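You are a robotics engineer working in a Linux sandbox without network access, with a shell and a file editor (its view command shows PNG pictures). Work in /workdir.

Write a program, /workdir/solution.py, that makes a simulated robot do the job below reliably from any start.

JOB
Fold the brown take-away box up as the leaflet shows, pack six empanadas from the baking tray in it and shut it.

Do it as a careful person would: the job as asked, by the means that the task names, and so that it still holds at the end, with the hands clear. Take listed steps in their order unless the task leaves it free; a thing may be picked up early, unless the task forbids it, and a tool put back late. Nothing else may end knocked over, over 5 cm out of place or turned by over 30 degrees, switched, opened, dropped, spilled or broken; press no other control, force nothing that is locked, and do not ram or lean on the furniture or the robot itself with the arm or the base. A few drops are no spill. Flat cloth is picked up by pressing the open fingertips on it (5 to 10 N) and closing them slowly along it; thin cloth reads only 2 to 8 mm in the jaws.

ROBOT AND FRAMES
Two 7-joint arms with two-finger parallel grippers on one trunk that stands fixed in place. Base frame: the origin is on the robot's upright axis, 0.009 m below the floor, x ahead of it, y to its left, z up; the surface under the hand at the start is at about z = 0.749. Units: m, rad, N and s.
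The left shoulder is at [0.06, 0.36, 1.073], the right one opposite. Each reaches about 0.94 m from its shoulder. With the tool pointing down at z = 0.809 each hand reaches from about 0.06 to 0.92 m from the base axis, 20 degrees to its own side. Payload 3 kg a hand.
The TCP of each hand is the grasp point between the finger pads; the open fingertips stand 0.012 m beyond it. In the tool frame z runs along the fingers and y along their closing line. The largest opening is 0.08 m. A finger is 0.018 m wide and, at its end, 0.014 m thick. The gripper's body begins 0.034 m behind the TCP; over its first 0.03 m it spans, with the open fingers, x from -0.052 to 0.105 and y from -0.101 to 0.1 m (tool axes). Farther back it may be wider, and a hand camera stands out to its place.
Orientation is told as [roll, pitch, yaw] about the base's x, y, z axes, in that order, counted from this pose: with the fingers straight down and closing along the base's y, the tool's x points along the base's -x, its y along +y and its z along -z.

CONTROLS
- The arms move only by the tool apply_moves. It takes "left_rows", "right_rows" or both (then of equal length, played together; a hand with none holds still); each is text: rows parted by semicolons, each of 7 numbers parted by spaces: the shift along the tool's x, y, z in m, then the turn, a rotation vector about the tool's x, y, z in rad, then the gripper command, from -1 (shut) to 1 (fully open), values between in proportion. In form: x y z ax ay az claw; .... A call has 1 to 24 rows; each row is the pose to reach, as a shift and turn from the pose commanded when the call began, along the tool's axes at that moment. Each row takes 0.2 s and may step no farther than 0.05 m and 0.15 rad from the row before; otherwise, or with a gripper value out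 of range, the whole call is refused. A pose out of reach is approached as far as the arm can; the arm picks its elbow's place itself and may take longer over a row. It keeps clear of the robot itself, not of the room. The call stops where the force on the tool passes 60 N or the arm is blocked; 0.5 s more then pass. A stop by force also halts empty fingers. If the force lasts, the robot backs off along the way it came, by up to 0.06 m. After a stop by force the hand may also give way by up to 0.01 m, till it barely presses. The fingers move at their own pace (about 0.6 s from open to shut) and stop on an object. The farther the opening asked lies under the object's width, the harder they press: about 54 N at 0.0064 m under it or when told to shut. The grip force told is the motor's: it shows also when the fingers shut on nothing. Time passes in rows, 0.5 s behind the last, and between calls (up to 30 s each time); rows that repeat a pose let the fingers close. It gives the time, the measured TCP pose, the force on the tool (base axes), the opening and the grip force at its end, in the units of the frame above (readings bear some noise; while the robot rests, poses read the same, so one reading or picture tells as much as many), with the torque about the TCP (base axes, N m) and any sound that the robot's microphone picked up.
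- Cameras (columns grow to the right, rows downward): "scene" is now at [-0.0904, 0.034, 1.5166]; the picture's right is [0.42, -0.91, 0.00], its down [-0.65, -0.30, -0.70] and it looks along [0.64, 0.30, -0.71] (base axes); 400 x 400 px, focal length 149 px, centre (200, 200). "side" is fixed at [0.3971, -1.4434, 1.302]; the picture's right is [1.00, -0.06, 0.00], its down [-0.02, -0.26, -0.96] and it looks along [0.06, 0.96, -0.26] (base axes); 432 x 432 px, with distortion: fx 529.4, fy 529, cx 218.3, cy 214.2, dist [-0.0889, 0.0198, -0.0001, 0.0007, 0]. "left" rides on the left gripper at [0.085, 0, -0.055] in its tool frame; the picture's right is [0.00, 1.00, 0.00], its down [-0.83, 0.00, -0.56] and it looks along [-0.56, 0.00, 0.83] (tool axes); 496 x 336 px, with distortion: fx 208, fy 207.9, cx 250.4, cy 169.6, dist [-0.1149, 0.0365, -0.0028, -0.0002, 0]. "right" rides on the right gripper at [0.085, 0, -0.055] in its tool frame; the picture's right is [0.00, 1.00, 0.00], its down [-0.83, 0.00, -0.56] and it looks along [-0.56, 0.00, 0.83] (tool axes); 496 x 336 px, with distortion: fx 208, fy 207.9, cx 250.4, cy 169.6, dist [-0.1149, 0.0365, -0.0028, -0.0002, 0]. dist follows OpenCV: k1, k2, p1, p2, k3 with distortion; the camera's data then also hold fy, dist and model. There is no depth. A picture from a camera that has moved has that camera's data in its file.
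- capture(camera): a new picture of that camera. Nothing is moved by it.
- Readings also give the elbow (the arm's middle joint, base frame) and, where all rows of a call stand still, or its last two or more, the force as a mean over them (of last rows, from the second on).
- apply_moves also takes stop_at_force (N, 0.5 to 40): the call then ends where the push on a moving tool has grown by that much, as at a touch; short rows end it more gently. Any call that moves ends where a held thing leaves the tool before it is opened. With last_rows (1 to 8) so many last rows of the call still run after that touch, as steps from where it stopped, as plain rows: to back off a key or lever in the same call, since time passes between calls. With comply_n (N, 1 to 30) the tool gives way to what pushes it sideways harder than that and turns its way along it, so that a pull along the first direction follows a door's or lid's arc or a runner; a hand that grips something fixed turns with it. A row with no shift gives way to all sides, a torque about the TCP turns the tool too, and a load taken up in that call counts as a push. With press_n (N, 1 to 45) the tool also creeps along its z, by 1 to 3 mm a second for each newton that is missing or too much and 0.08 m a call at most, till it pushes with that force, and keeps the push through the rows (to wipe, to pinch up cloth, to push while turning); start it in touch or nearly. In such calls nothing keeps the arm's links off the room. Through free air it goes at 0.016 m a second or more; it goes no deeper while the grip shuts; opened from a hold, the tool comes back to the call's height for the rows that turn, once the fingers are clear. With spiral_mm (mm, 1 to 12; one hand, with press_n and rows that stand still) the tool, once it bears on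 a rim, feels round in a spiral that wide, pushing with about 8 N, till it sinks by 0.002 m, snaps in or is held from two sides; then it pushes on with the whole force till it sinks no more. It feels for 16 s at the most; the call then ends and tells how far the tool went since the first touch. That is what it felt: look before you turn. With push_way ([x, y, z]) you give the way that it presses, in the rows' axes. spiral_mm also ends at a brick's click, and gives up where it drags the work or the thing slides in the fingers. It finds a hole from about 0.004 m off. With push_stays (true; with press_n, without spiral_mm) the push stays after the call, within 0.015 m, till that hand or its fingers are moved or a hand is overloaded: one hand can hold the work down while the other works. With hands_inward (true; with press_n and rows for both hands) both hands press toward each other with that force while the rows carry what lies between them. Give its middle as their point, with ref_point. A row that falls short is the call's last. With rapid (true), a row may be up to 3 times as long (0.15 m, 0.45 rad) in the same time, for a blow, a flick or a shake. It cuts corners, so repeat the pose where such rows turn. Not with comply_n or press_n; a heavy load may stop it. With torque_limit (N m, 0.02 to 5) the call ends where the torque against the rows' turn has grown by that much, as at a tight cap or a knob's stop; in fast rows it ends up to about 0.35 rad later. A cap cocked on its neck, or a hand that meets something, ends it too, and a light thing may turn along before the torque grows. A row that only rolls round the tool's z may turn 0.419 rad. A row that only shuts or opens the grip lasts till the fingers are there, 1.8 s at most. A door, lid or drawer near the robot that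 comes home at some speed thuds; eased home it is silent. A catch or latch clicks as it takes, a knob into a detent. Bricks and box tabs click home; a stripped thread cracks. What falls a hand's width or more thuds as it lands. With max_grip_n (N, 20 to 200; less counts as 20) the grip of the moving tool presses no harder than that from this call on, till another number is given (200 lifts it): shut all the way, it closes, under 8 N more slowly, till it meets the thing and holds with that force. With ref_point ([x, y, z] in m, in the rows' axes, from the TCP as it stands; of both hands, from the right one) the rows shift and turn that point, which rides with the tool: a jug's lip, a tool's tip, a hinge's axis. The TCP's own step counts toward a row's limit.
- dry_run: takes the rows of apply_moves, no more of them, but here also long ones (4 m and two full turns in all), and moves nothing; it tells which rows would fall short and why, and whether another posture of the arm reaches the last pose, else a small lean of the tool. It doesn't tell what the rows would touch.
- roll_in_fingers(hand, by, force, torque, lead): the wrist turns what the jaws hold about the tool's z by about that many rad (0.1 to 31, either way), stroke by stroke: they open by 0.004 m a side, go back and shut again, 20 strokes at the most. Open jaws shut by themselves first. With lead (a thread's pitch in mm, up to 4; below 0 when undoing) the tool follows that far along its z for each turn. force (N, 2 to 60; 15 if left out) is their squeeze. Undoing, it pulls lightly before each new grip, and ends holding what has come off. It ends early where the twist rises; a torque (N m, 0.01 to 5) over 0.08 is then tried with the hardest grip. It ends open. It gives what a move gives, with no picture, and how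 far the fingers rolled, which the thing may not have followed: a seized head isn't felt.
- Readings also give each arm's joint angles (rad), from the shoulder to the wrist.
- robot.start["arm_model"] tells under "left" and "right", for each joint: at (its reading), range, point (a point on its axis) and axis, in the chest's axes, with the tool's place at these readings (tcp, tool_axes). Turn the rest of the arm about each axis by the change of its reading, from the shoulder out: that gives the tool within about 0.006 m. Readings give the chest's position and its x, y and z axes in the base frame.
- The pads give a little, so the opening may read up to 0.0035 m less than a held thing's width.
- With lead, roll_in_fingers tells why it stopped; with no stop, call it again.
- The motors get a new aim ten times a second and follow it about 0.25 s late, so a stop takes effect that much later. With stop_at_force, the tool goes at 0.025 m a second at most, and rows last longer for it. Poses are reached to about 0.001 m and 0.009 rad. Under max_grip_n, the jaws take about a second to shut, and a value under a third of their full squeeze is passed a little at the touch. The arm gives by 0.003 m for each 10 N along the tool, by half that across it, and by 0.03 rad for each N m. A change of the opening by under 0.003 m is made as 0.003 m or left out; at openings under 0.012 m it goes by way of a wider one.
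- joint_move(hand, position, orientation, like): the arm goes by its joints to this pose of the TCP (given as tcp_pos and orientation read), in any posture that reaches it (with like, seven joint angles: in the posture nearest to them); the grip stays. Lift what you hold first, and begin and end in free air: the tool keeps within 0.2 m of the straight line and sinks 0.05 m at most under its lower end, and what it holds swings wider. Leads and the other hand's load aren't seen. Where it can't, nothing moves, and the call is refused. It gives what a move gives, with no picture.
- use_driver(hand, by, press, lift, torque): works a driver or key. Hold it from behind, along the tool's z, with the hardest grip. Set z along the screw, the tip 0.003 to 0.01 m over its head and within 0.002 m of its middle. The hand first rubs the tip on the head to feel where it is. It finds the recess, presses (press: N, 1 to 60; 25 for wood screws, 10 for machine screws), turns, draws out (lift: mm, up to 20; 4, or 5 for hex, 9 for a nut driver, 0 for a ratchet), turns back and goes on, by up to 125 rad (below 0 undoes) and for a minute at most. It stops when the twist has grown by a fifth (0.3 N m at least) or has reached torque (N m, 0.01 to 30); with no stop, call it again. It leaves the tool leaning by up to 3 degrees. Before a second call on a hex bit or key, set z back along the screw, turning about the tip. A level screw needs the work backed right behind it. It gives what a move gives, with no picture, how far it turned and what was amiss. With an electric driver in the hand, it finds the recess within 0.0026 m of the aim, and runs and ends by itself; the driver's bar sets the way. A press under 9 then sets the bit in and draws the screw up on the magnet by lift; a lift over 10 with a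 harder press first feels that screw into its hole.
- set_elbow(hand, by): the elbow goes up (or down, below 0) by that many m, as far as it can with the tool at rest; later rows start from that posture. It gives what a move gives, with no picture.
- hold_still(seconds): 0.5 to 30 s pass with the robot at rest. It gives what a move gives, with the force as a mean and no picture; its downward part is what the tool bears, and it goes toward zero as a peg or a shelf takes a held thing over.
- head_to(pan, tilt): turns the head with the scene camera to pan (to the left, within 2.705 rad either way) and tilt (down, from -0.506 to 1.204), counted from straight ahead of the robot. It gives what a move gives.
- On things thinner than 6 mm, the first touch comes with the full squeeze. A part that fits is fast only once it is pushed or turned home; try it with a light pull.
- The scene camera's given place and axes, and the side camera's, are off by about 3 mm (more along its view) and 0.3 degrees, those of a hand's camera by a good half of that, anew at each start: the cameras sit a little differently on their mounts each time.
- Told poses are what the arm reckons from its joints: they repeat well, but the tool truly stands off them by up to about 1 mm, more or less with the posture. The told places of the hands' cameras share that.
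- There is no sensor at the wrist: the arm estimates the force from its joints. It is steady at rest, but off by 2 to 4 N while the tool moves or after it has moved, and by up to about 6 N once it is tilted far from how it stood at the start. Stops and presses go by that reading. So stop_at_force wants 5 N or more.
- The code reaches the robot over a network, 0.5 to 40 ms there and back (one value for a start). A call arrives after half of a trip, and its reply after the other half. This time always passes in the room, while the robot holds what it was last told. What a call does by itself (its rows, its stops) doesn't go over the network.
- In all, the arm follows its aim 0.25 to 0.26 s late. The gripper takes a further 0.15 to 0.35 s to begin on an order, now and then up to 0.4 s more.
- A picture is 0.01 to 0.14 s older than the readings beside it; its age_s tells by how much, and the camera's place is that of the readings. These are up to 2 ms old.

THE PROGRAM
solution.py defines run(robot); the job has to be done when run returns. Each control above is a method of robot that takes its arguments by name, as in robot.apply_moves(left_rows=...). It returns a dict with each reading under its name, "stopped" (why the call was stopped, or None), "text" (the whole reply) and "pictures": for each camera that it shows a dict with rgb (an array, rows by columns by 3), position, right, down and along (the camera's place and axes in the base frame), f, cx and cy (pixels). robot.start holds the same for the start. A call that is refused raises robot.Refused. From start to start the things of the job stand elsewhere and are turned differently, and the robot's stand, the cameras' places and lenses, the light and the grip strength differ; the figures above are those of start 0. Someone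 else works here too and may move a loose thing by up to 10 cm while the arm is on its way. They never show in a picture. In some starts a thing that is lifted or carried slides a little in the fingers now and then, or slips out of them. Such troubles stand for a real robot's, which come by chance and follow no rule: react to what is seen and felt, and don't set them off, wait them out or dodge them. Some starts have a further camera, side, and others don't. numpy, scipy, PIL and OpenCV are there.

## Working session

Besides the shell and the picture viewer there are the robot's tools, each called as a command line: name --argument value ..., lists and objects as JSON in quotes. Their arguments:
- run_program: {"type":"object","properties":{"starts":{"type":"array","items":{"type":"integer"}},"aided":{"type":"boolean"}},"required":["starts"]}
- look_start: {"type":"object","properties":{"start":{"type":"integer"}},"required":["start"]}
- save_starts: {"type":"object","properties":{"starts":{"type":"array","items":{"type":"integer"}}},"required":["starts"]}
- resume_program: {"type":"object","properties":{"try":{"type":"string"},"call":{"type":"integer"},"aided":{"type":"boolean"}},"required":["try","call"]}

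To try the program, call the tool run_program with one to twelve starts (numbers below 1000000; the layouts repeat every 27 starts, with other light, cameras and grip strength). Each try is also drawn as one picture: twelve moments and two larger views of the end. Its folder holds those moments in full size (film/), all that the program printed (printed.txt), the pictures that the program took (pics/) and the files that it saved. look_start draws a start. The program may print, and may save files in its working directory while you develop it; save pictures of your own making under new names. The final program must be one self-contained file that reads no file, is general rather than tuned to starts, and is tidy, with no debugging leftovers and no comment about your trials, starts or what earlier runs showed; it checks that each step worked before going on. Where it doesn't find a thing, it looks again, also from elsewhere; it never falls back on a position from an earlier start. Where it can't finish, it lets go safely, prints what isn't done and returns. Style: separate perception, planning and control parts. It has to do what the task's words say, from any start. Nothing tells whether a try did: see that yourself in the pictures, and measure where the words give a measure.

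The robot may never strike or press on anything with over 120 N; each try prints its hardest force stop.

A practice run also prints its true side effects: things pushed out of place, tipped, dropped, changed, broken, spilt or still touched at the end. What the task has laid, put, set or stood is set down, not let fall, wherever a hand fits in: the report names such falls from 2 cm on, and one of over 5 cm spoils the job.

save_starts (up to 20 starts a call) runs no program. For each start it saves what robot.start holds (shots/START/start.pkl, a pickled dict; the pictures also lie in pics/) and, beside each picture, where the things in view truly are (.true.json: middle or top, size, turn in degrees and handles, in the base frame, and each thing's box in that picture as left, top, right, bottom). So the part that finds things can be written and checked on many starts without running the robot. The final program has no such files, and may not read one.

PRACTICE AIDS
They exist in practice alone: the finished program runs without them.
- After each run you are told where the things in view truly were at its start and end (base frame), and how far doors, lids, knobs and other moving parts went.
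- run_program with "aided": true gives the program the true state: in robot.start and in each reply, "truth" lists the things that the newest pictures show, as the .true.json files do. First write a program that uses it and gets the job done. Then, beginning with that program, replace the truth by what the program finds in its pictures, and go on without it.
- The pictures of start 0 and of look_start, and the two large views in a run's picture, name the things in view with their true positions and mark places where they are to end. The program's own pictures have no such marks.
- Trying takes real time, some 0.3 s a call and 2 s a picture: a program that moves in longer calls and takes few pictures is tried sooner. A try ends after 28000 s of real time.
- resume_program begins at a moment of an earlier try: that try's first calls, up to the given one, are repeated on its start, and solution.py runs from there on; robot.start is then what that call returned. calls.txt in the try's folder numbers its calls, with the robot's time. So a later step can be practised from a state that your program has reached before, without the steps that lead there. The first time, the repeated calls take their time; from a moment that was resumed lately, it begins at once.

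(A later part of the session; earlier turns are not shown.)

```bash
cd /workdir && cat src/s5_fold.py
```

```text
# ======================================================================
# Control: folding
# ======================================================================

GIVE = 2300.0   # newtons with which a hand presses for each metre that its aim lies deeper


def hold_down(bench, sy, working_axes):
    """Brings a hand over one end of the box, and presses the other's open fingertips on the card at the other end."""
    worker, holder = bench.planner.hand_at[sy], bench.planner.hand_at[-sy]
    y, axes = -sy * HOLD_Y, about_z(90 * sy) @ DOWN
    goals = {worker: ((0, -y), working_axes), holder: ((0, y), axes)}
    for hand in sorted(goals, key=lambda hand: hand in bench.resting):
        bench.hover(hand, *goals[hand])
    bench.look([holder])
    bench.go(holder, Pose(vec(0, y, HOVER), axes), fingertips_at((0, y, CARD + 0.007), axes), step=0.03)
    bench.go(holder, fingertips_at((0, y, CARD - 26 / GIVE), axes), step=0.003)
    return worker, holder


def pinch(bench, hand):
    """Shuts the jaws gently on a piece of card, and checks that it is between them."""
    bench.go(hand, Pose(width=0.0), max_grip_n=20)
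    if not 0.001 < bench.arms.pose(hand).width < 0.012:
        raise Trouble('the jaws missed the card')


def slide_box(bench, way):
    """Takes the box by a side that stands up and slides it over the table."""
    planner = bench.planner
    spots = [vec(sx * (SIDE_X + 0.04 * cos(bench.box['side', sx])), 0, 0.036)
             for sx in (-1, 1) if bench.box['side', sx] > 60]
    hand, spot = max(product(HANDS, spots), key=lambda option: min(
        planner.leeway(option[0], box.to_base(option[1])) for box in (bench.box, *way)))
    axes = bench.upright(hand, spot, 90)
    bench.rest(OTHER[hand])
    bench.hover(hand, spot, axes)
    bench.look([hand])
    bench.go(hand, Pose(vec(*spot[:2], HOVER), axes, 0.05), fingertips_at(spot, axes), step=0.03)
    pinch(bench, hand)
    bench.arms.move(hand, [fingertips_at(box.to_base(spot), box.axes @ axes) for box in way], 0.008, 0.03)
    bench.box = bench.box.changed({name: way[-1][name] for name in POSE_SPREADS})
    bench.go(hand, Pose(width=OPEN))
    bench.hover(hand, spot, axes)
    bench.look([hand])


def make_room(bench):
    """Slides the box where the next step needs it, if there is a side to take it by; tells whether it did."""
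    box = bench.box
    side_is_free = max(box['side', sx] for sx in (-1, 1)) > 60 and box['back'] < 30
    way = side_is_free and bench.planner.way_to_work(box, bench.steps_left)
    if way:
        slide_box(bench, way)
    return bool(way)


class Crease:
    """Folds a flap up between the jaws of one hand.

    The inner finger stands on the card beside the crease and the hand rocks about it,
    while the outer finger lifts the flap's edge and then pushes the flap over.
    """

    def __init__(self, bench, name, length):
        self.bench, self.arms, self.name, self.length = bench, bench.arms, name, length
        self.hinge = vec(*PANELS[name].hinge, CARD)
        self.outward = vec(*PANELS[name].outward, 0)
        self.hand = bench.planner.nearer_hand(bench.box.to_base(self.hinge))
        self.upright = bench.upright(self.hand, self.hinge, heading(self.outward) + 90)
        self.inner = np.sign(self.upright[:, 1] @ -self.outward)
        self.pivot = self.tilt = 0.0
        self.width = OPEN
        self.sink = np.zeros(3)     # how far the aim lies beyond the card
        # A flat edge soon creeps off the pad's very end, but the inner wall's double crease has to be bent farther.
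        self.first_tilt = 29 if name == 'top' else 370 * length

    def pose(self, lift=None):
        axes = turn(np.cross(self.outward, (0, 0, 1)), self.tilt) @ self.upright
        corner = self.hinge - self.outward * self.pivot + (self.sink if lift is None else (0, 0, lift))
        return Pose(corner - axes @ vec(0, self.inner * (self.width / 2 + FINGER), TIP), axes, self.width)

    def measured_tilt(self):
        return np.degrees(np.arcsin(-self.inner * self.arms.pose(self.hand).axes[2, 1]))

    def keep_pressing(self, force):
        """Corrects the aim so that the hand presses straight down with this force."""
        excess = self.arms.force(self.hand) @ self.bench.box.axes - (0, 0, force)
        excess[:2] -= np.clip(excess[:2], -3, 3)
        self.sink += np.clip(0.0002 * excess, -0.002, 0.0015)

    def angle(self):
        """Looks from both sides at how far the flap stands up."""
        bench = self.bench
        bench.rest(OTHER[self.hand])
        bench.hover(self.hand, self.hinge - 0.08 * self.outward, self.upright)
        inside = bench.eyes.view(self.hand)
        bench.hover(self.hand, self.hinge + 0.01 * self.outward, self.upright)
        bench.look([self.hand], {self.name: (0, 110)}, [inside])
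        return max(bench.box[self.name], 0.0)

    def stand(self, force):
        self.width, self.sink = OPEN - 0.001, vec(0, 0, -force / GIVE)
        self.bench.go(self.hand, self.pose(HOVER - TIP), self.pose(0.06), self.pose(0.006), step=0.03, max_grip_n=200)
        self.bench.go(self.hand, self.pose(), step=0.003)

    def jog(self, change):
        self.width = min(self.arms.pose(self.hand).width + change, OPEN)
        self.bench.go(self.hand, *[self.pose()] * 3)

    def load(self, force):
        for _ in range(6):
            self.keep_pressing(force)
            self.bench.go(self.hand, self.pose())
            if abs(self.arms.force(self.hand)[2] - force) < 4:
                break

    def leave(self):
        pos, axes, width = self.pose(0.002)
        self.bench.go(self.hand, *[Pose(pos, axes, width)] * 3, *[Pose(pos + (0, 0, 0.002), axes, OPEN)] * 3,
                      Pose(pos + (0, 0, 0.01) + self.outward * 0.01), Pose(pos + (0, 0, 0.08) + self.outward * 0.02))

    def stand_on_both_fingers(self, force):
        """Rocks the hand till the inner finger bears most of the load with the outer one still on the table."""
        level = self.measured_tilt()
        for lean in (1.5,) + (0.5,) * 7:
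            self.tilt += lean
            self.keep_pressing(force)
            self.bench.go(self.hand, self.pose())
            if self.measured_tilt() - level > 0.2:
                break
        self.tilt -= self.measured_tilt() - level + 0.7
        self.bench.go(self.hand, self.pose())

    def meet_edge(self):
        """Shuts the jaws on the edge; too hard a squeeze would shoot the blank out from under the inner finger."""
        for ease in (0.004, 0.005, 0):
            for _ in range(8):
                self.jog(-0.003)
                if self.arms.grip(self.hand) > 3:
                    break
            if self.arms.grip(self.hand) < 24 or not ease:
                return
            self.jog(ease)

    def lift_edge(self, angle):
        """Squeezes the flap's edge against the outer pad and rocks the hand, so that the edge comes along."""
        bench, hand, light, firm = self.bench, self.hand, 28.0, 40.0
        height = self.length * sin(angle)
        flat = height < 0.005
        self.pivot = OPEN - 0.005 - self.length * cos(angle) + FINGER
        self.tilt = -2.0 if flat else np.interp(height, (0.012, 0.023), (3.0, 10.0))
        self.stand(0.8 * light)
        self.load(light)
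        if flat:
            self.stand_on_both_fingers(light)
        self.meet_edge()
        self.load(firm)
        while self.tilt < (self.first_tilt if flat else 32) and self.arms.grip(hand) > 2:
            for change in (-0.003, -0.004):
                if 2 < self.arms.grip(hand) < (7 if self.tilt < 2 else 10.5):
                    self.jog(change)
            self.tilt += 3 if self.tilt < 9 else 1.5
            self.keep_pressing(firm)
            bench.go(hand, self.pose())
        if self.arms.grip(hand) > 2:
            self.arms.wait(3)
            self.first_tilt = min(self.first_tilt + 4, 32)
        self.leave()

    def push_over(self, angle, farthest, force):
        """Shuts the jaws round the raised flap till it leans in by so much that it springs back upright."""
        bench, hand, length = self.bench, self.hand, self.length

        def least_tilt(fold):
            """The tilt that takes the load off the outer finger and keeps the flap's edge just above its pad."""
            return np.interp(length * sin(min(fold, 90)), (0.023, 0.026, 0.032, 0.055), (1.5, 2.5, 2.5, 20))

        self.tilt = least_tilt(angle)
        self.pivot = min(0.05 + FINGER, (OPEN - 0.006 + FINGER - length * cos(angle - self.tilt)) / cos(self.tilt))
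        self.stand(0.8 * force)
        self.load(force)
        path, width = [], self.width
        for fold in np.arange(angle, farthest + 0.01, 0.5):
            tilt = np.clip(0.6 * (fold - 70), least_tilt(fold), 25)
            on_pad = (self.pivot * sin(tilt) + (PAD if fold - tilt < 90 else 0.001)) / sin(fold - tilt)
            wanted = (self.pivot * cos(tilt) + min(length, on_pad) * cos(fold - tilt)
                      + (on_pad < length) * CARD / 2 / sin(fold - tilt) - FINGER - 0.001)
            while width - wanted > (0.0036 if fold < farthest - 0.5 else 0.0015):
                width -= 0.0036
                path.append((tilt, width, fold))
        for k in range(0, len(path), 3):
            bench.go(hand, *[self.pose() for self.tilt, self.width, _ in path[k:k + 3] for _ in range(2)])
            self.keep_pressing(force)
        self.arms.wait(5)
        self.sink /= 2
        bench.go(hand, *[self.pose() for self.tilt, self.width, _ in
                         [point for point in reversed(path) if point[2] > 0.68 * (farthest - 13) - 10]])
        self.leave()

    def fold(self, enough, farthest):
        """Works on the flap till it stays up by at least enough."""
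        stops = 0
        for _ in range(10):
            angle = self.angle()
            if angle >= enough:
                return
            if stops > 2:
                break
            if make_room(self.bench):
                continue
            try:
                if self.length * sin(angle) < 0.023:
                    self.lift_edge(angle)
                else:
                    self.push_over(angle, farthest, 28.0 - 6 * stops)
                    farthest = min(farthest + 4, 165)
            except Trouble:
                stops += 1
                self.bench.let_go(self.hand)
        raise Trouble('a flap does not stay up')


def fold_ear(bench, hand, sx, sy):
    """Turns an ear in round the end of its side, and squeezes the two together so that it stays."""
    axes = about_z(-90 * sy) @ DOWN

    def at(outer, beyond, width=0.079, z=0.025):
        """The outer finger so far inside the side's crease, both so far beyond the side's end."""
        return fingertips_at((sx * (SIDE_X - outer - width / 2), sy * (EAR_Y + beyond), z), axes, width)

    astride = at(-0.028, 0.045, z=0.014)
    bench.hover(hand, astride.pos, axes)
    bench.look([hand])
    bench.go(hand, Pose(vec(*astride.pos[:2], HOVER), axes), astride, step=0.03, max_grip_n=200)
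    bench.go(hand, at(0, 0.045, z=0.014), at(0.022, 0.035, z=0.016), *[at(0.036, 0.01, z=0.018)] * 6, step=0.006)
    bench.go(hand, at(0.036, 0.062), at(-0.02, 0.062, 0.052), step=0.02)
    bench.go(hand, at(-0.02, 0.012, 0.052), at(-0.02, 0.008, 0.046), at(-0.02, -0.028, 0.046),
             *[at(-0.011, -0.028, 0.034)] * 2, *[at(-0.003, -0.028, 0.0223)] * 22, step=0.006)
    bench.go(hand, *[at(-0.016, -0.028, 0.042)] * 3, at(-0.016, 0.022, 0.042), step=0.006)
    bench.go(hand, at(-0.016, 0.022, 0.042, HOVER - TIP))


def loose_ears(sy):
    return {('ear', sx, sy): (0, 120) for sx in (-1, 1)}


def fold_ears(bench, sy):
    """Folds both ears of one end in while the other hand holds the blank."""
    hand, holder = hold_down(bench, sy, about_z(-90 * sy) @ DOWN)
    for sx in (-1, 1):
        if bench.box['ear', sx, sy] < 60:
            fold_ear(bench, hand, sx, sy)
            bench.box = bench.box.changed({('ear', sx, sy): 89.0})
    bench.hover(hand, (0, sy * HOLD_Y), about_z(-90 * sy) @ DOWN)
    bench.look([hand], loose_ears(sy))
    bench.let_go(holder)
    if min(bench.box['ear', sx, sy] for sx in (-1, 1)) < 60:
        raise Trouble('an ear does not stay in')


def raise_front_wall(bench, hand, upright):
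    """Takes the upturned inner wall and swings the front wall up with it."""
    def at(angle, width, radius=0.055):
        axes = about_x(0.15 * angle) @ upright
        crease = vec(0, FRONT_Y + radius * cos(angle), CARD / 2 + radius * sin(angle))
        return Pose(crease - axes[:, 2] * 0.034, axes, width)

    flat = at(0, 0.07, INNER_Y - FRONT_Y)
    bench.hover(hand, flat.pos, upright)
    bench.look([hand])
    bench.go(hand, Pose(vec(*flat.pos[:2], HOVER), upright), flat, step=0.03)
    pinch(bench, hand)
    bench.go(hand, *[at(angle, 0) for angle in (*range(10, 81, 10), 88)], step=0.008)
    bench.arms.wait(4)
    eased = at(50, 0.04, 0.057)
    bench.go(hand, at(70, 0, 0.057), eased._replace(width=0), step=0.008)
    bench.go(hand, eased)
    bench.go(hand, Pose(eased.pos - eased.axes[:, 2] * 0.05), step=0.02)


def astride_front_wall(upright, y, z, lean, width):
    """The pose with the tip of the outer pad at y, z and the hand leaning out by lean."""
    axes = about_x(-lean) @ upright
    return Pose(vec(0, y, z) - axes @ vec(0, np.sign(upright[1, 1]) * width / 2, TIP), axes, width)


def roll_inner_wall(bench, hand, upright):
    """The outer finger keeps the front wall up while the inner one rolls the inner wall over the ears."""
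    def at(z, lean, width, y=0.108):
        return astride_front_wall(upright, y, z, lean, width)

    bench.go(hand, at(0.135, 0, 0.042, 0.21), at(0.045, 35, 0.042, 0.21), step=0.03, max_grip_n=200)
    bench.go(hand, at(0.045, 35, 0.042), step=0.006)
    stages = ((0.047, 25, 0.032), (0.042, 12, 0.032), (0.035, 4, 0.032), (0.029, 0, 0.028),
              (0.023, 0, 0.024), (0.018, 0, 0.024), (0.013, 0, 0.024))
    for (z, lean, _), stage in zip(stages, stages[1:]):
        for ease in (0.0, 0.004, 0.008):    # easing off frees ears that are caught under the wall
            bench.go(hand, *[at(z + ease, lean, stage[2])] * 5, at(*stage), step=0.002, swing=0.06)
            if bench.arms.force(hand)[2] < 22:
                break


def latch_inner_wall(bench, hand, upright):
    """Nips the inner wall flat, then presses its top down with the hand's body while the jaws guide the tabs."""
    arms = bench.arms

    def at(top, width):
        return fingertips_at((0, EAR_Y, top - BODY), upright, width)

    heard, slack = arms.clicks, 0.0
    for _ in range(8):
        for _ in range(6):
            bench.go(hand, *[at(0.06, 0)] * 16, step=0.003, max_grip_n=200)
            width, squeeze = arms.pose(hand).width, arms.grip(hand)
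            bench.go(hand, *[at(0.06, width + 0.004)] * 7)
            if width < 0.0082:
                break
        top, guide = 0.058, 0.0081 - 4 * width / max(squeeze, 20) + slack
        bench.go(hand, *[at(top, guide)] * 14)
        for force in (20, 32, 42, 48, 49, 50):
            top -= np.clip((force - arms.force(hand)[2]) / GIVE, -0.004, 0.008)
            bench.go(hand, *[at(top, guide)] * 5, step=0.002)
            if arms.clicks >= heard + 2 and force > 20:
                break
        slack += 0.0004 if arms.grip(hand) > 15 else -0.0005    # tight jaws brake the wall, loose ones miss the slots
        bench.go(hand, at(0.057, guide), *[at(0.06, 0.012)] * 7, step=0.004)
        if arms.clicks >= heard + 2:
            return
    raise Trouble('the tabs of the front wall did not click home')


def close_front_wall(bench):
    """Rolls the inner wall over the ears and locks its tabs while the other hand holds the blank."""
    upright = bench.upright(bench.planner.hand_at[1], vec(0, FRONT_Y, 0), 0)
    hand, holder = hold_down(bench, 1, upright)
    if bench.box['front'] < 25:
        raise_front_wall(bench, hand, upright)
    bench.box = bench.box.changed({'front': 50.0, 'top': 50.0, 'inner': 55.0})
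    roll_inner_wall(bench, hand, upright)
    latch_inner_wall(bench, hand, upright)
    bench.box = bench.box.changed({'front': 90.0, 'top': 88.0, 'inner': 92.0, ('side', -1): 89.0, ('side', 1): 89.0})
    bench.let_go(hand)
    bench.let_go(holder)
    bench.look([hand], {'front': (0, 100)})
    if bench.box['front'] < 75:
        raise Trouble('the front wall does not stay up')
```

```bash
cd /workdir && cat src/s3_planning.py src/s6_pack.py
```

```text
# ======================================================================
# Planning
# ======================================================================

REACH = 0.775       # of the wrist from its shoulder, with a little to spare
NEAREST = 0.32      # the same with the arm drawn in
WRIST = 0.207       # the wrist behind the TCP
CRANK = 0.088       # the wrist's bending joint off the tool's axis
ARM = 0.703         # from the shoulder to that joint, nearly stretched
HOLD_Y = 0.185      # where a hand holds the blank down, on the lid or the front wall
LOOKOUTS = {'left': vec(-0.24, 0.17, 0.31), 'right': vec(-0.24, -0.23, 0.31)}   # from the box, as the robot faces it

# What a step needs round the box, as points of the box's frame: table under the fingers,
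# room for the hand's body, and places to reach with the hand at the front (1), at the back (-1)
# or at the tray, or with either (0).
Needs = namedtuple('Needs', 'table body reach')


def step_needs():
    needs = {
        'top': Needs([(0, 0.245)], [(0.03, 0.29), (-0.03, 0.29)], [(0, 0.05, 1)]),
        'front': Needs([(0, -HOLD_Y)], [(0.03, 0.29), (-0.03, 0.29)], [(0, 0.05, 1), (0, -HOLD_Y, -1)]),
        'flap': Needs([(0, -0.43)], [(0, -0.47)], [(0, -0.25, -1), (0, -0.37, -1)]),
        'pack': Needs([], [], [(x, y, 'tray') for x in (-0.048, 0.048) for y in (-0.05, 0.05, 0.175)]),
        'lid': Needs([(0, -0.36)], [(0.21, 0.05), (0.21, -0.07), (0.19, -0.42), (0.09, -0.53), (0.025, 0.42)],
                     [(0.096, 0.06, -1), (0.165, -0.075, -1), (0.09, -0.52, -1), (0.025, 0.2, 1), (-0.12, -0.04, 1)]),
    }
    for sx in (-1, 1):
        needs['side', sx] = Needs([(sx * 0.18, 0)], [(sx * 0.212, 0.03), (sx * 0.212, -0.03)], [(sx * 0.125, 0, 0)])
        needs['wing', sx] = Needs([(sx * 0.168, -0.275)], [(sx * 0.2, -0.245), (sx * 0.2, -0.305)],
                                  [(sx * 0.112, -0.275, -1)])
    for sy in (-1, 1):
        needs['ears', sy] = Needs([(0, -sy * HOLD_Y)], [(0.185, sy * 0.15), (-0.185, sy * 0.15)], [
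            (0, -sy * HOLD_Y, -sy), *((sx * x, sy * y, sy) for sx in (-1, 1) for x, y in ((0.095, 0.15), (0.105, 0.075)))])
    return needs


NEEDS = step_needs()


class Planner:
    """Chooses the hand for each step and the place on the table where the box is worked on."""

    def __init__(self, start, box):
        chest, axes = np.array(start['chest position']), np.array(start['chest axes'])
        self.shoulders = {hand: chest + np.array(start['arm_model'][hand]['point'][0]) @ axes for hand in HANDS}
        front = 'left' if box.axes[1, 1] > 0 else 'right'
        self.hand_at = {1: front, -1: OTHER[front]}
        self.room = None

    def learn(self, room):
        self.room = room
        self.hand_at['tray'] = self.nearer_hand(room.tray)

    def stretch(self, hand, points):
        return np.linalg.norm(np.asarray(points)[..., :2] - self.shoulders[hand][:2], axis=-1)

    def leeway(self, hand, points):
        """How far points lie inside the ring that a hand reaches with its fingers down."""
        return np.minimum(REACH - self.stretch(hand, points), self.stretch(hand, points) - NEAREST)

    def slack(self, hand, pose):
        """How much farther the arm could stretch with the hand in a pose."""
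        x, y, z = (pose.pos - self.shoulders[hand]) @ pose.axes
        return ARM - np.hypot(z - WRIST, np.hypot(x, y) - CRANK)

    def nearer_hand(self, point):
        return min(HANDS, key=lambda hand: (max(-self.leeway(hand, point), 0), self.stretch(hand, point)))

    def wrist_yaw(self, hand, point, yaw):
        """A yaw, counted in whole turns so that it lies nearest to the middle of the wrist's range."""
        middle = heading(point - self.shoulders[hand]) + (45 if hand == 'right' else -45)
        return middle + wrap(yaw - middle), abs(wrap(yaw - middle))

    def survey_pose(self, hand, box):
        """A pose from which a hand's camera overlooks its end of the box and the table's edge."""
        axes = about_z(heading(box.origin))
        spot = box.origin + axes @ LOOKOUTS[hand]
        out = (spot - self.shoulders[hand]) * (1, 1, 0)
        return Pose(spot + out * max(0.0, 0.33 / np.linalg.norm(out) - 1), axes @ DOWN, OPEN)

    def lookout_pose(self, hand, box):
        """The same for the box alone, with the arm less drawn in."""
        axes = about_z(heading(box.origin))
        spot = box.origin + axes @ LOOKOUTS[hand]
        while self.stretch(hand, spot) < 0.4:
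            spot += 0.01 * axes[:, 0]
        return Pose(spot, axes @ DOWN, OPEN)

    def rest_pose(self, hand, box):
        """A pose out of the other arm's way and clear of the wall."""
        outward = 1 if hand == 'left' else -1
        for angle in range(25, -61, -5):
            spot = self.shoulders[hand] + about_z(outward * angle) @ vec(0.44, 0, 0)
            if self.room.from_wall(spot) > 0.19:
                break
        return Pose(vec(*spot[:2], box['z'] + 0.27), about_z(outward * (angle - 40)) @ DOWN, OPEN)

    def shortfall(self, step, places, spare):
        """By how much the needs of a step are missed with the box at each of places (x, y, yaw)."""
        def at(x, y):
            c, s = cos(places[:, 2]), sin(places[:, 2])
            return places[:, :2] + np.stack([c * x - s * y, s * x + c * y], 1)

        room, needs = self.room, NEEDS[step]
        margins = []
        for point in needs.table:
            margins += [room.on_table(at(*point)), room.from_tray(at(*point)), room.from_tall(at(*point))]
        for point in needs.body:
            margins += [room.from_tall(at(*point)), room.from_wall(at(*point))]
        for x, y, end in needs.reach:
            hands = [self.hand_at[end]] if end else HANDS
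            margins.append(np.max([self.leeway(hand, at(x, y)) for hand in hands], 0))
        return np.maximum(spare - np.array(margins), 0).sum(0)

    def crowding(self, box, places):
        """How far the box, as it is folded now, would run into things or off the table at each place."""
        outline = cv2.convexHull(box.from_base(np.vstack([p for p, _ in rims(box).values()]))[:, :2].astype(np.float32))
        worst = np.zeros(len(places))
        c, s = cos(places[:, 2]), sin(places[:, 2])
        for x, y in along_outline(cv2.approxPolyDP(outline, 0.003, True)[:, 0], 0.015):
            point = places[:, :2] + np.stack([c * x - s * y, s * x + c * y], 1)
            worst = np.max([worst, 0.01 - self.room.from_tray(point), 0.01 - self.room.from_tall(point),
                            -0.09 - self.room.on_table(point)], 0)
        return np.maximum(worst, 0.11 - self.room.on_table(places))

    def way_to_work(self, box, steps):
        """The way to slide the box for the first of the steps that are left; it is empty if the box can stay."""
        best = now = box.place
        if self.shortfall(steps[0], now[None], 0.004)[0] < 0.002:
            return []
        for shift, angle in ((0.02, 4.0), (0.004, 1.0)):
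            counts = np.mgrid[-9:10, -9:10, -10:11].reshape(3, -1).T
            places = best + counts * (shift, shift, angle)
            cost = (20 * self.crowding(box, places) + 10 * self.shortfall(steps[0], places, 0.012)
                    + sum(self.shortfall(step, places, 0.016) for step in steps)
                    + 0.1 * np.linalg.norm((places - now) * (1, 1, 0.004), axis=1))
            best = places[np.argmin(cost)]
        before, after = self.shortfall(steps[0], np.array([now, best]), 0.004)
        return self.way_to(box, best) if before - after > 0.002 else []

    def way_to(self, box, place):
        """The box at each stage of its way to a place, bowing out as far as it takes to pass the tray."""
        share = np.linspace(0, 1, 9)[1:, None]
        bows = np.mgrid[-6:7, -6:7, :1].reshape(3, -1).T * 0.012
        ways = box.place + share * (place - box.place) + sin(180 * share) * bows[:, None]
        cost = self.crowding(box, ways.reshape(-1, 3)).reshape(len(bows), -1).sum(1) + 0.1 * np.linalg.norm(bows, axis=1)
        return [box.changed(dict(zip(('x', 'y', 'yaw'), stage))) for stage in ways[np.argmin(cost)]]


PORTION = 6
BACK_ROW, MIDDLE_ROW, FRONT_ROW = -0.048, -0.005, 0.042     # where empanadas are set down, y of the box's frame
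PLAY = 0.0073       # by which the jaws stand wider than an empanada that they are lowered round

# The outermost points of the hand's body, its motor, its camera and the wrist, in tool axes.
HAND_CORNERS = np.array([
    *product((-0.03, 0.03), (-0.102, 0.102), (-0.034, -0.1)), *product((-0.052,), (-0.04, 0, 0.04), (-0.034, -0.07)),
    *product((0.07, 0.105), (-0.025, 0.025), (-0.031, -0.1)),
    *((0.07 * cos(angle), 0.07 * sin(angle), z) for angle in range(0, 360, 45) for z in (-0.11, -0.29))])

Grasp = namedtuple('Grasp', 'middle axes plain missed effort')


def finger_room(pastries, middle, yaw, width):
    """How far the fingertips at this opening stay from the empanadas."""
    spots = [(x, side * (width / 2 + y), 0) for side in (-1, 1)
             for x in (-HALF_FINGER, 0, HALF_FINGER) for y in (0, FINGER)]
    return min((from_pastry(pastry, middle + spots @ about_z(yaw).T).min() for pastry in pastries), default=1.0)


def way_in(pastry, seen):
    """The least shift along an empanada at which the fingers go down clear of its neighbours."""
    others = [other for other in seen if other is not pastry]
    shifts = [about_z(pastry.yaw) @ vec(side * shift, 0, 0) for shift in np.arange(0, 0.055, 0.01) for side in (-1, 1)]
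    return max(shifts, key=lambda shift: min(0.002, finger_room(
        others, pastry.middle + shift, pastry.yaw, pastry.width + PLAY)))


def plan_grasp(planner, hand, pastry, seen):
    """How to take an empanada: plainly across its middle, or else as the wall and the arm's reach allow."""
    facing = heading(pastry.middle - planner.shoulders[hand])
    others = [other for other in seen if other is not pastry]

    def option(yaw, lean, twist=0, shift=0.0):
        axes = about_z(yaw + twist) @ turn((0, 1, 0), -lean) @ DOWN
        middle = pastry.middle + about_z(yaw) @ vec(shift, 0, 0)
        corners = middle + (HAND_CORNERS - (0, 0, TIP)) @ axes.T
        over_others = np.any([from_pastry(other, corners) < 0.015 for other in others], 0)
        margins = (planner.room.from_wall(corners).min() - 0.012,
                   (corners[:, 2] - middle[2] - 0.003 - 0.02 * over_others).min(),
                   planner.slack(hand, fingertips_at(middle, axes)),
                   (150 - planner.wrist_yaw(hand, middle, yaw + twist)[1]) / 1000)
        effort = abs(wrap(yaw - facing)) / 60 + abs(lean) / 10 + abs(twist) / 4 + abs(shift) / 0.005
        return Grasp(middle, axes, abs(lean) <= 12 and not twist and not shift, -np.minimum(margins, 0).sum(), effort)

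    def best(*choices):
        return min((option(*choice) for choice in product((pastry.yaw, pastry.yaw + 180), *choices)),
                   key=lambda grasp: grasp.effort + 2000 * grasp.missed)

    plain = best(range(-12, 13, 2))
    if plain.missed < 0.002:
        return plain
    return best(range(-36, 21, 4), range(-32, 33, 8), np.arange(-2, 3) * 0.009)


def plan_drag(planner, hand, pastry, seen):
    """The least shift that brings an empanada to where it can be taken plainly, without pushing others."""
    room, others = planner.room, [other for other in seen if other is not pastry]
    span = (pastry.width + PLAY) / 2 + FINGER
    outline = pastry.middle + np.array([*product((-HALF_FINGER, HALF_FINGER), (-span, span), (0,)),
                                        *((side * pastry.length / 2, 0, 0) for side in (-1, 1))]) @ about_z(pastry.yaw).T
    inward = np.sign(room.from_tray(pastry.middle[None])[0])

    def cost(shift):
        margins = (room.from_wall(pastry.middle + shift) - 0.13, room.on_table(pastry.middle + shift) - 0.05,
                   REACH - planner.stretch(hand, pastry.middle + shift),
                   (inward * room.from_tray(outline + shift)).min() - 0.022,
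                   *(2 * from_pastry(other, outline + share * shift).min() for other in others for share in (0.5, 1)))
        return np.linalg.norm(shift) - 5 * np.minimum(margins, 0).sum()

    return min((about_z(way) @ vec(length, 0, 0) for way in range(0, 360, 15)
                for length in np.arange(0.012, 0.11, 0.008)), key=cost)


def opening_for(pastry, middle, yaw):
    """The opening with which the fingers go down on both sides of an empanada."""
    widths = np.arange(pastry.width + PLAY, OPEN, 0.001)
    return next((width for width in widths if finger_room([pastry], middle, yaw, width) > 0.4 * PLAY), OPEN)


def next_slot(packed, length):
    """Where the next empanada goes, given those in the box: two columns of three, the middle one last."""
    for sx in (1, -1):
        rows = [pastry.middle[1] for pastry in packed if pastry.middle[0] * sx > 0]
        if len(rows) < PORTION / 2:
            break
    y = max((BACK_ROW, FRONT_ROW, MIDDLE_ROW), key=lambda slot: min((abs(slot - row) for row in rows), default=0))
    return vec(sx * min(length / 2 + 0.003, 0.097 - length / 2), y, 0)


# ======================================================================
# Control: packing
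# ======================================================================

GRIP_HEIGHT = 0.0025    # of the fingertips over an empanada's underside
LOWEST_IN_BOX = 0.0105  # of the fingertips, with the hand's body just over the walls
OVER_PASTRY = 0.075     # of the fingertips of a hand that looks at an empanada
OVER_TRAY, OVER_WALL = 0.039, 0.067     # of the fingertips that carry an empanada
TRAY_RIM = 0.009        # of the tray's rim
GATE_Y = FRONT_Y + 0.07     # where a carried empanada rises to cross the front wall


class Packer:
    """Lays the empanadas in the box, one by one, without denting them."""

    def __init__(self, bench):
        self.bench, self.arms, self.planner = bench, bench.arms, bench.planner
        self.hand = bench.planner.hand_at['tray']
        self.length, self.width = 0.092, 0.046
        self.failed = []    # where an empanada was not got

    def seen_inside(self):
        """Looks into the box; it gives the empanadas there, in the box's frame."""
        bench = self.bench
        bench.hover(self.hand, (-0.005, 0), DOWN, height=0.19)
        bench.look([self.hand])
        seen = [Pastry(bench.box.from_base(pastry.middle), pastry.yaw - bench.box['yaw'], self.length, self.width)
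                for pastry in find_pastries(bench.eyes.view(self.hand), bench.box)]
        return [pastry for pastry in seen if np.abs(pastry.middle).max() < SIDE_X]

    def seen_outside(self):
        box, room = self.bench.box, self.planner.room
        return [pastry for pastry in find_pastries(self.bench.eyes.view(self.hand), box)
                if np.abs(box.from_base(pastry.middle)).max() > SIDE_X + 0.01
                and min(room.on_table(pastry.middle), room.from_tall(pastry.middle[None])[0]) > 0]

    def find_next(self):
        """Looks over the tray, then all round it, for the empanada that is easiest to take."""
        planner, hand, room = self.planner, self.hand, self.planner.room
        shoulder = planner.shoulders[hand]
        for aside, back, height in ((0, 0.08, 0.24), (0, 0.1, 0.36), (-15, 0.0, 0.3), (-35, 0.1, 0.36)):
            axes = about_z(heading(room.tray - shoulder) + aside * (1 if hand == 'left' else -1))
            spot = shoulder + axes[:, 0] * np.clip(planner.stretch(hand, room.tray) - back, 0.38, 0.66)
            spot = vec(*room.off_wall(spot, 0.17)[:2], self.bench.box['z'] + height)
            self.bench.travel(hand, Pose(spot, axes @ DOWN, OPEN))
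            seen = self.seen_outside()
            if seen:
                return min(seen, key=lambda pastry: self.difficulty(pastry, seen)), seen
        return None, []

    def failures(self, pastry):
        return sum(np.linalg.norm(spot - pastry.middle) < 0.02 for spot in self.failed)

    def difficulty(self, pastry, seen):
        grasp = plan_grasp(self.planner, self.hand, pastry, seen)
        return (self.planner.stretch(self.hand, pastry.middle) + 20 * np.linalg.norm(way_in(pastry, seen))
                + 2 * (not grasp.plain) + 100 * grasp.missed + self.failures(pastry))

    def look_closely(self, pastry, seen):
        """Goes over an empanada, following it if it has moved; it gives it and all that are seen from there."""
        bench = self.bench
        for _ in range(4):
            aimed, grasp = pastry.middle, plan_grasp(self.planner, self.hand, pastry, seen)
            over = vec(*self.planner.room.off_wall(grasp.middle, 0.13)[:2], bench.box['z'] + OVER_PASTRY)
            bench.travel(self.hand, fingertips_at(over, grasp.axes, OPEN), max_grip_n=200)
            seen = self.seen_outside()
            pastry = min(seen, key=lambda option: np.linalg.norm(option.middle - aimed), default=None)
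            if pastry is None or np.linalg.norm(pastry.middle - aimed) < 0.01:
                break
        return pastry, seen

    def pick(self, pastry, seen):
        """Grips an empanada just firmly enough; tells whether it is held so that it can be carried."""
        bench, arms, hand = self.bench, self.arms, self.hand

        def at(point, height, width=None):
            return fingertips_at((*point[:2], bench.box['z'] + height), grasp.axes, width)

        pastry, seen = self.look_closely(pastry, seen)
        if pastry is None or not (0.07 < pastry.length < 0.115 and 0.033 < pastry.width < 0.06):
            return False
        self.width = (pastry.width + pastry.length / 2) / 2
        self.length = 2 * self.width
        grasp = plan_grasp(self.planner, hand, pastry, seen)
        if grasp.missed > 0.008:
            return False
        entry = grasp.middle + way_in(pastry, seen) * grasp.plain
        opening = opening_for(pastry._replace(width=self.width), grasp.middle, heading(grasp.axes[:, 0]))
        arms.move(hand, [at(self.planner.room.off_wall(entry, 0.13), OVER_PASTRY, opening)] * 2)
        arms.move(hand, [at(entry, OVER_PASTRY), at(entry, 0.032)], 0.02)
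        arms.move(hand, [at(entry, -0.004)], 0.002, stop_at_force=6)
        floor = (arms.pose(hand).pos + grasp.axes[:, 2] * TIP)[2] - bench.box['z']
        ground = floor - HALF_FINGER * abs(grasp.axes[2, 0])
        if ground > TRAY_RIM + 0.004:
            return False
        on_rim = ground > TRAY_RIM - 0.0015
        height = floor + (0.001 if on_rim else GRIP_HEIGHT)
        arms.move(hand, [at(entry, height), at(grasp.middle, height)], 0.004)
        if not self.close_gently():
            return False
        if on_rim or not grasp.plain:
            arms.move(hand, [at(grasp.middle + plan_drag(self.planner, hand, pastry, seen), height + 0.001)], 0.005)
            return False
        return True

    def jog(self, change):
        self.arms.move(self.hand, [Pose(width=self.arms.pose(self.hand).width + change)] * 4)

    def close_gently(self):
        """Feels for the empanada a millimetre at a time.

        The jaws' least step is 3 mm, and they squeeze hard once the opening asked lies under
        the thing's width. So each touch is made by asking for 2.1 mm, which they round up.
        """
        self.jog(-0.005)
        for _ in np.arange(0.75 * self.width, self.arms.pose(self.hand).width, 0.001):
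            self.jog(-0.0021)
            if self.arms.grip(self.hand) > 1.7:
                return True
            self.jog(0.005)
            self.jog(-0.003)
        return False

    def place(self, slot):
        """Carries the empanada low, lifts it over the wall and sets it down; tells whether it got there."""
        bench, arms, hand = self.bench, self.arms, self.hand
        here = bench.in_box(arms.aim[hand]).pos
        gate = vec(slot[0], GATE_Y, 0)
        low = OVER_TRAY if here[1] > gate[1] else OVER_WALL

        def at(point, height):
            return fingertips_at((*point[:2], height), DOWN)

        bench.go(hand, Pose(vec(*here[:2], low + TIP)), step=0.01)
        bench.go(hand, at(gate, low), at(gate, OVER_WALL), at(slot, OVER_WALL), step=0.02, swing=0.1)
        if arms.grip(hand) < 0.7:
            return False
        box, agreement = track_box(bench.box, [bench.eyes.view(hand)], {})
        if agreement > AGREED - 0.15 and np.linalg.norm(box.to_base(slot) - bench.box.to_base(slot)) > 0.007:
            bench.box = box
        bench.go(hand, at(slot, OVER_WALL), at(slot, 0.03), step=0.01)
        bench.go(hand, at(slot, LOWEST_IN_BOX), step=0.002, stop_at_force=6)
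        self.jog(0.005)
        bench.go(hand, at(slot, 0.08), step=0.015)
        return True

    def spread(self, slot, packed):
        """Pushes the empanadas next to a slot aside with the backs of the fingers."""
        bench, hand = self.bench, self.hand

        def at(y, z, width):
            return fingertips_at((slot[0], y, z), DOWN, width)

        gap = max(slot[1] + np.arange(-0.02, 0.021, 0.002), key=lambda y: finger_room(packed, vec(slot[0], y, 0), 0, 0))
        bench.go(hand, at(gap, 0.06, 0), *[Pose()] * 4, at(gap, 0.03, 0))
        if bench.go(hand, at(gap, LOWEST_IN_BOX, 0), step=0.002, stop_at_force=6):
            path = np.linspace((gap, 0), (slot[1], self.width + 0.009), 9)[2:]
            bench.go(hand, *[at(y, LOWEST_IN_BOX, width) for y, width in path for _ in range(2)], *[Pose()] * 4)
            bench.go(hand, *[Pose(width=self.width - 0.01)] * 4)
        bench.go(hand, at(slot[1], 0.08, None), step=0.015)

    def give_up(self):
        """Sets down what the hand may still hold, and opens it no wider than needed."""
        arms, hand = self.arms, self.hand
        pos, axes, width = arms.pose(hand)
        height = (pos + axes[:, 2] * TIP)[2] - self.bench.box['z']
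        if arms.grip(hand) > 0.7 and height > 0.018:
            arms.move(hand, [Pose(pos - (0, 0, height - 0.007))], 0.002, stop_at_force=6)
        self.bench.let_go(hand, min(width + 0.009, OPEN))

    def pack(self):
        bench = self.bench
        bench.rest(OTHER[self.hand])
        laid = 0
        for _ in range(3 * PORTION):
            packed = self.seen_inside()
            if min(laid, len(packed)) >= PORTION:
                return
            slot = next_slot(packed, self.length)
            if len(packed) < PORTION and min(finger_room(packed, slot, 0, width) for width in (0, self.width)) < 0.002:
                self.spread(slot, packed)
                packed = self.seen_inside()
            pastry, seen = self.find_next()
            if pastry is None or self.failures(pastry) > 2:
                break
            with suppress(Trouble):
                if self.pick(pastry, seen) and self.place(next_slot(packed, self.length)):
                    laid += 1
                    continue
            self.failed.append(pastry.middle)
            self.give_up()
        if max(laid, len(packed)) < PORTION:
            raise Trouble('only %d empanadas are in the box' % max(laid, len(packed)))
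```

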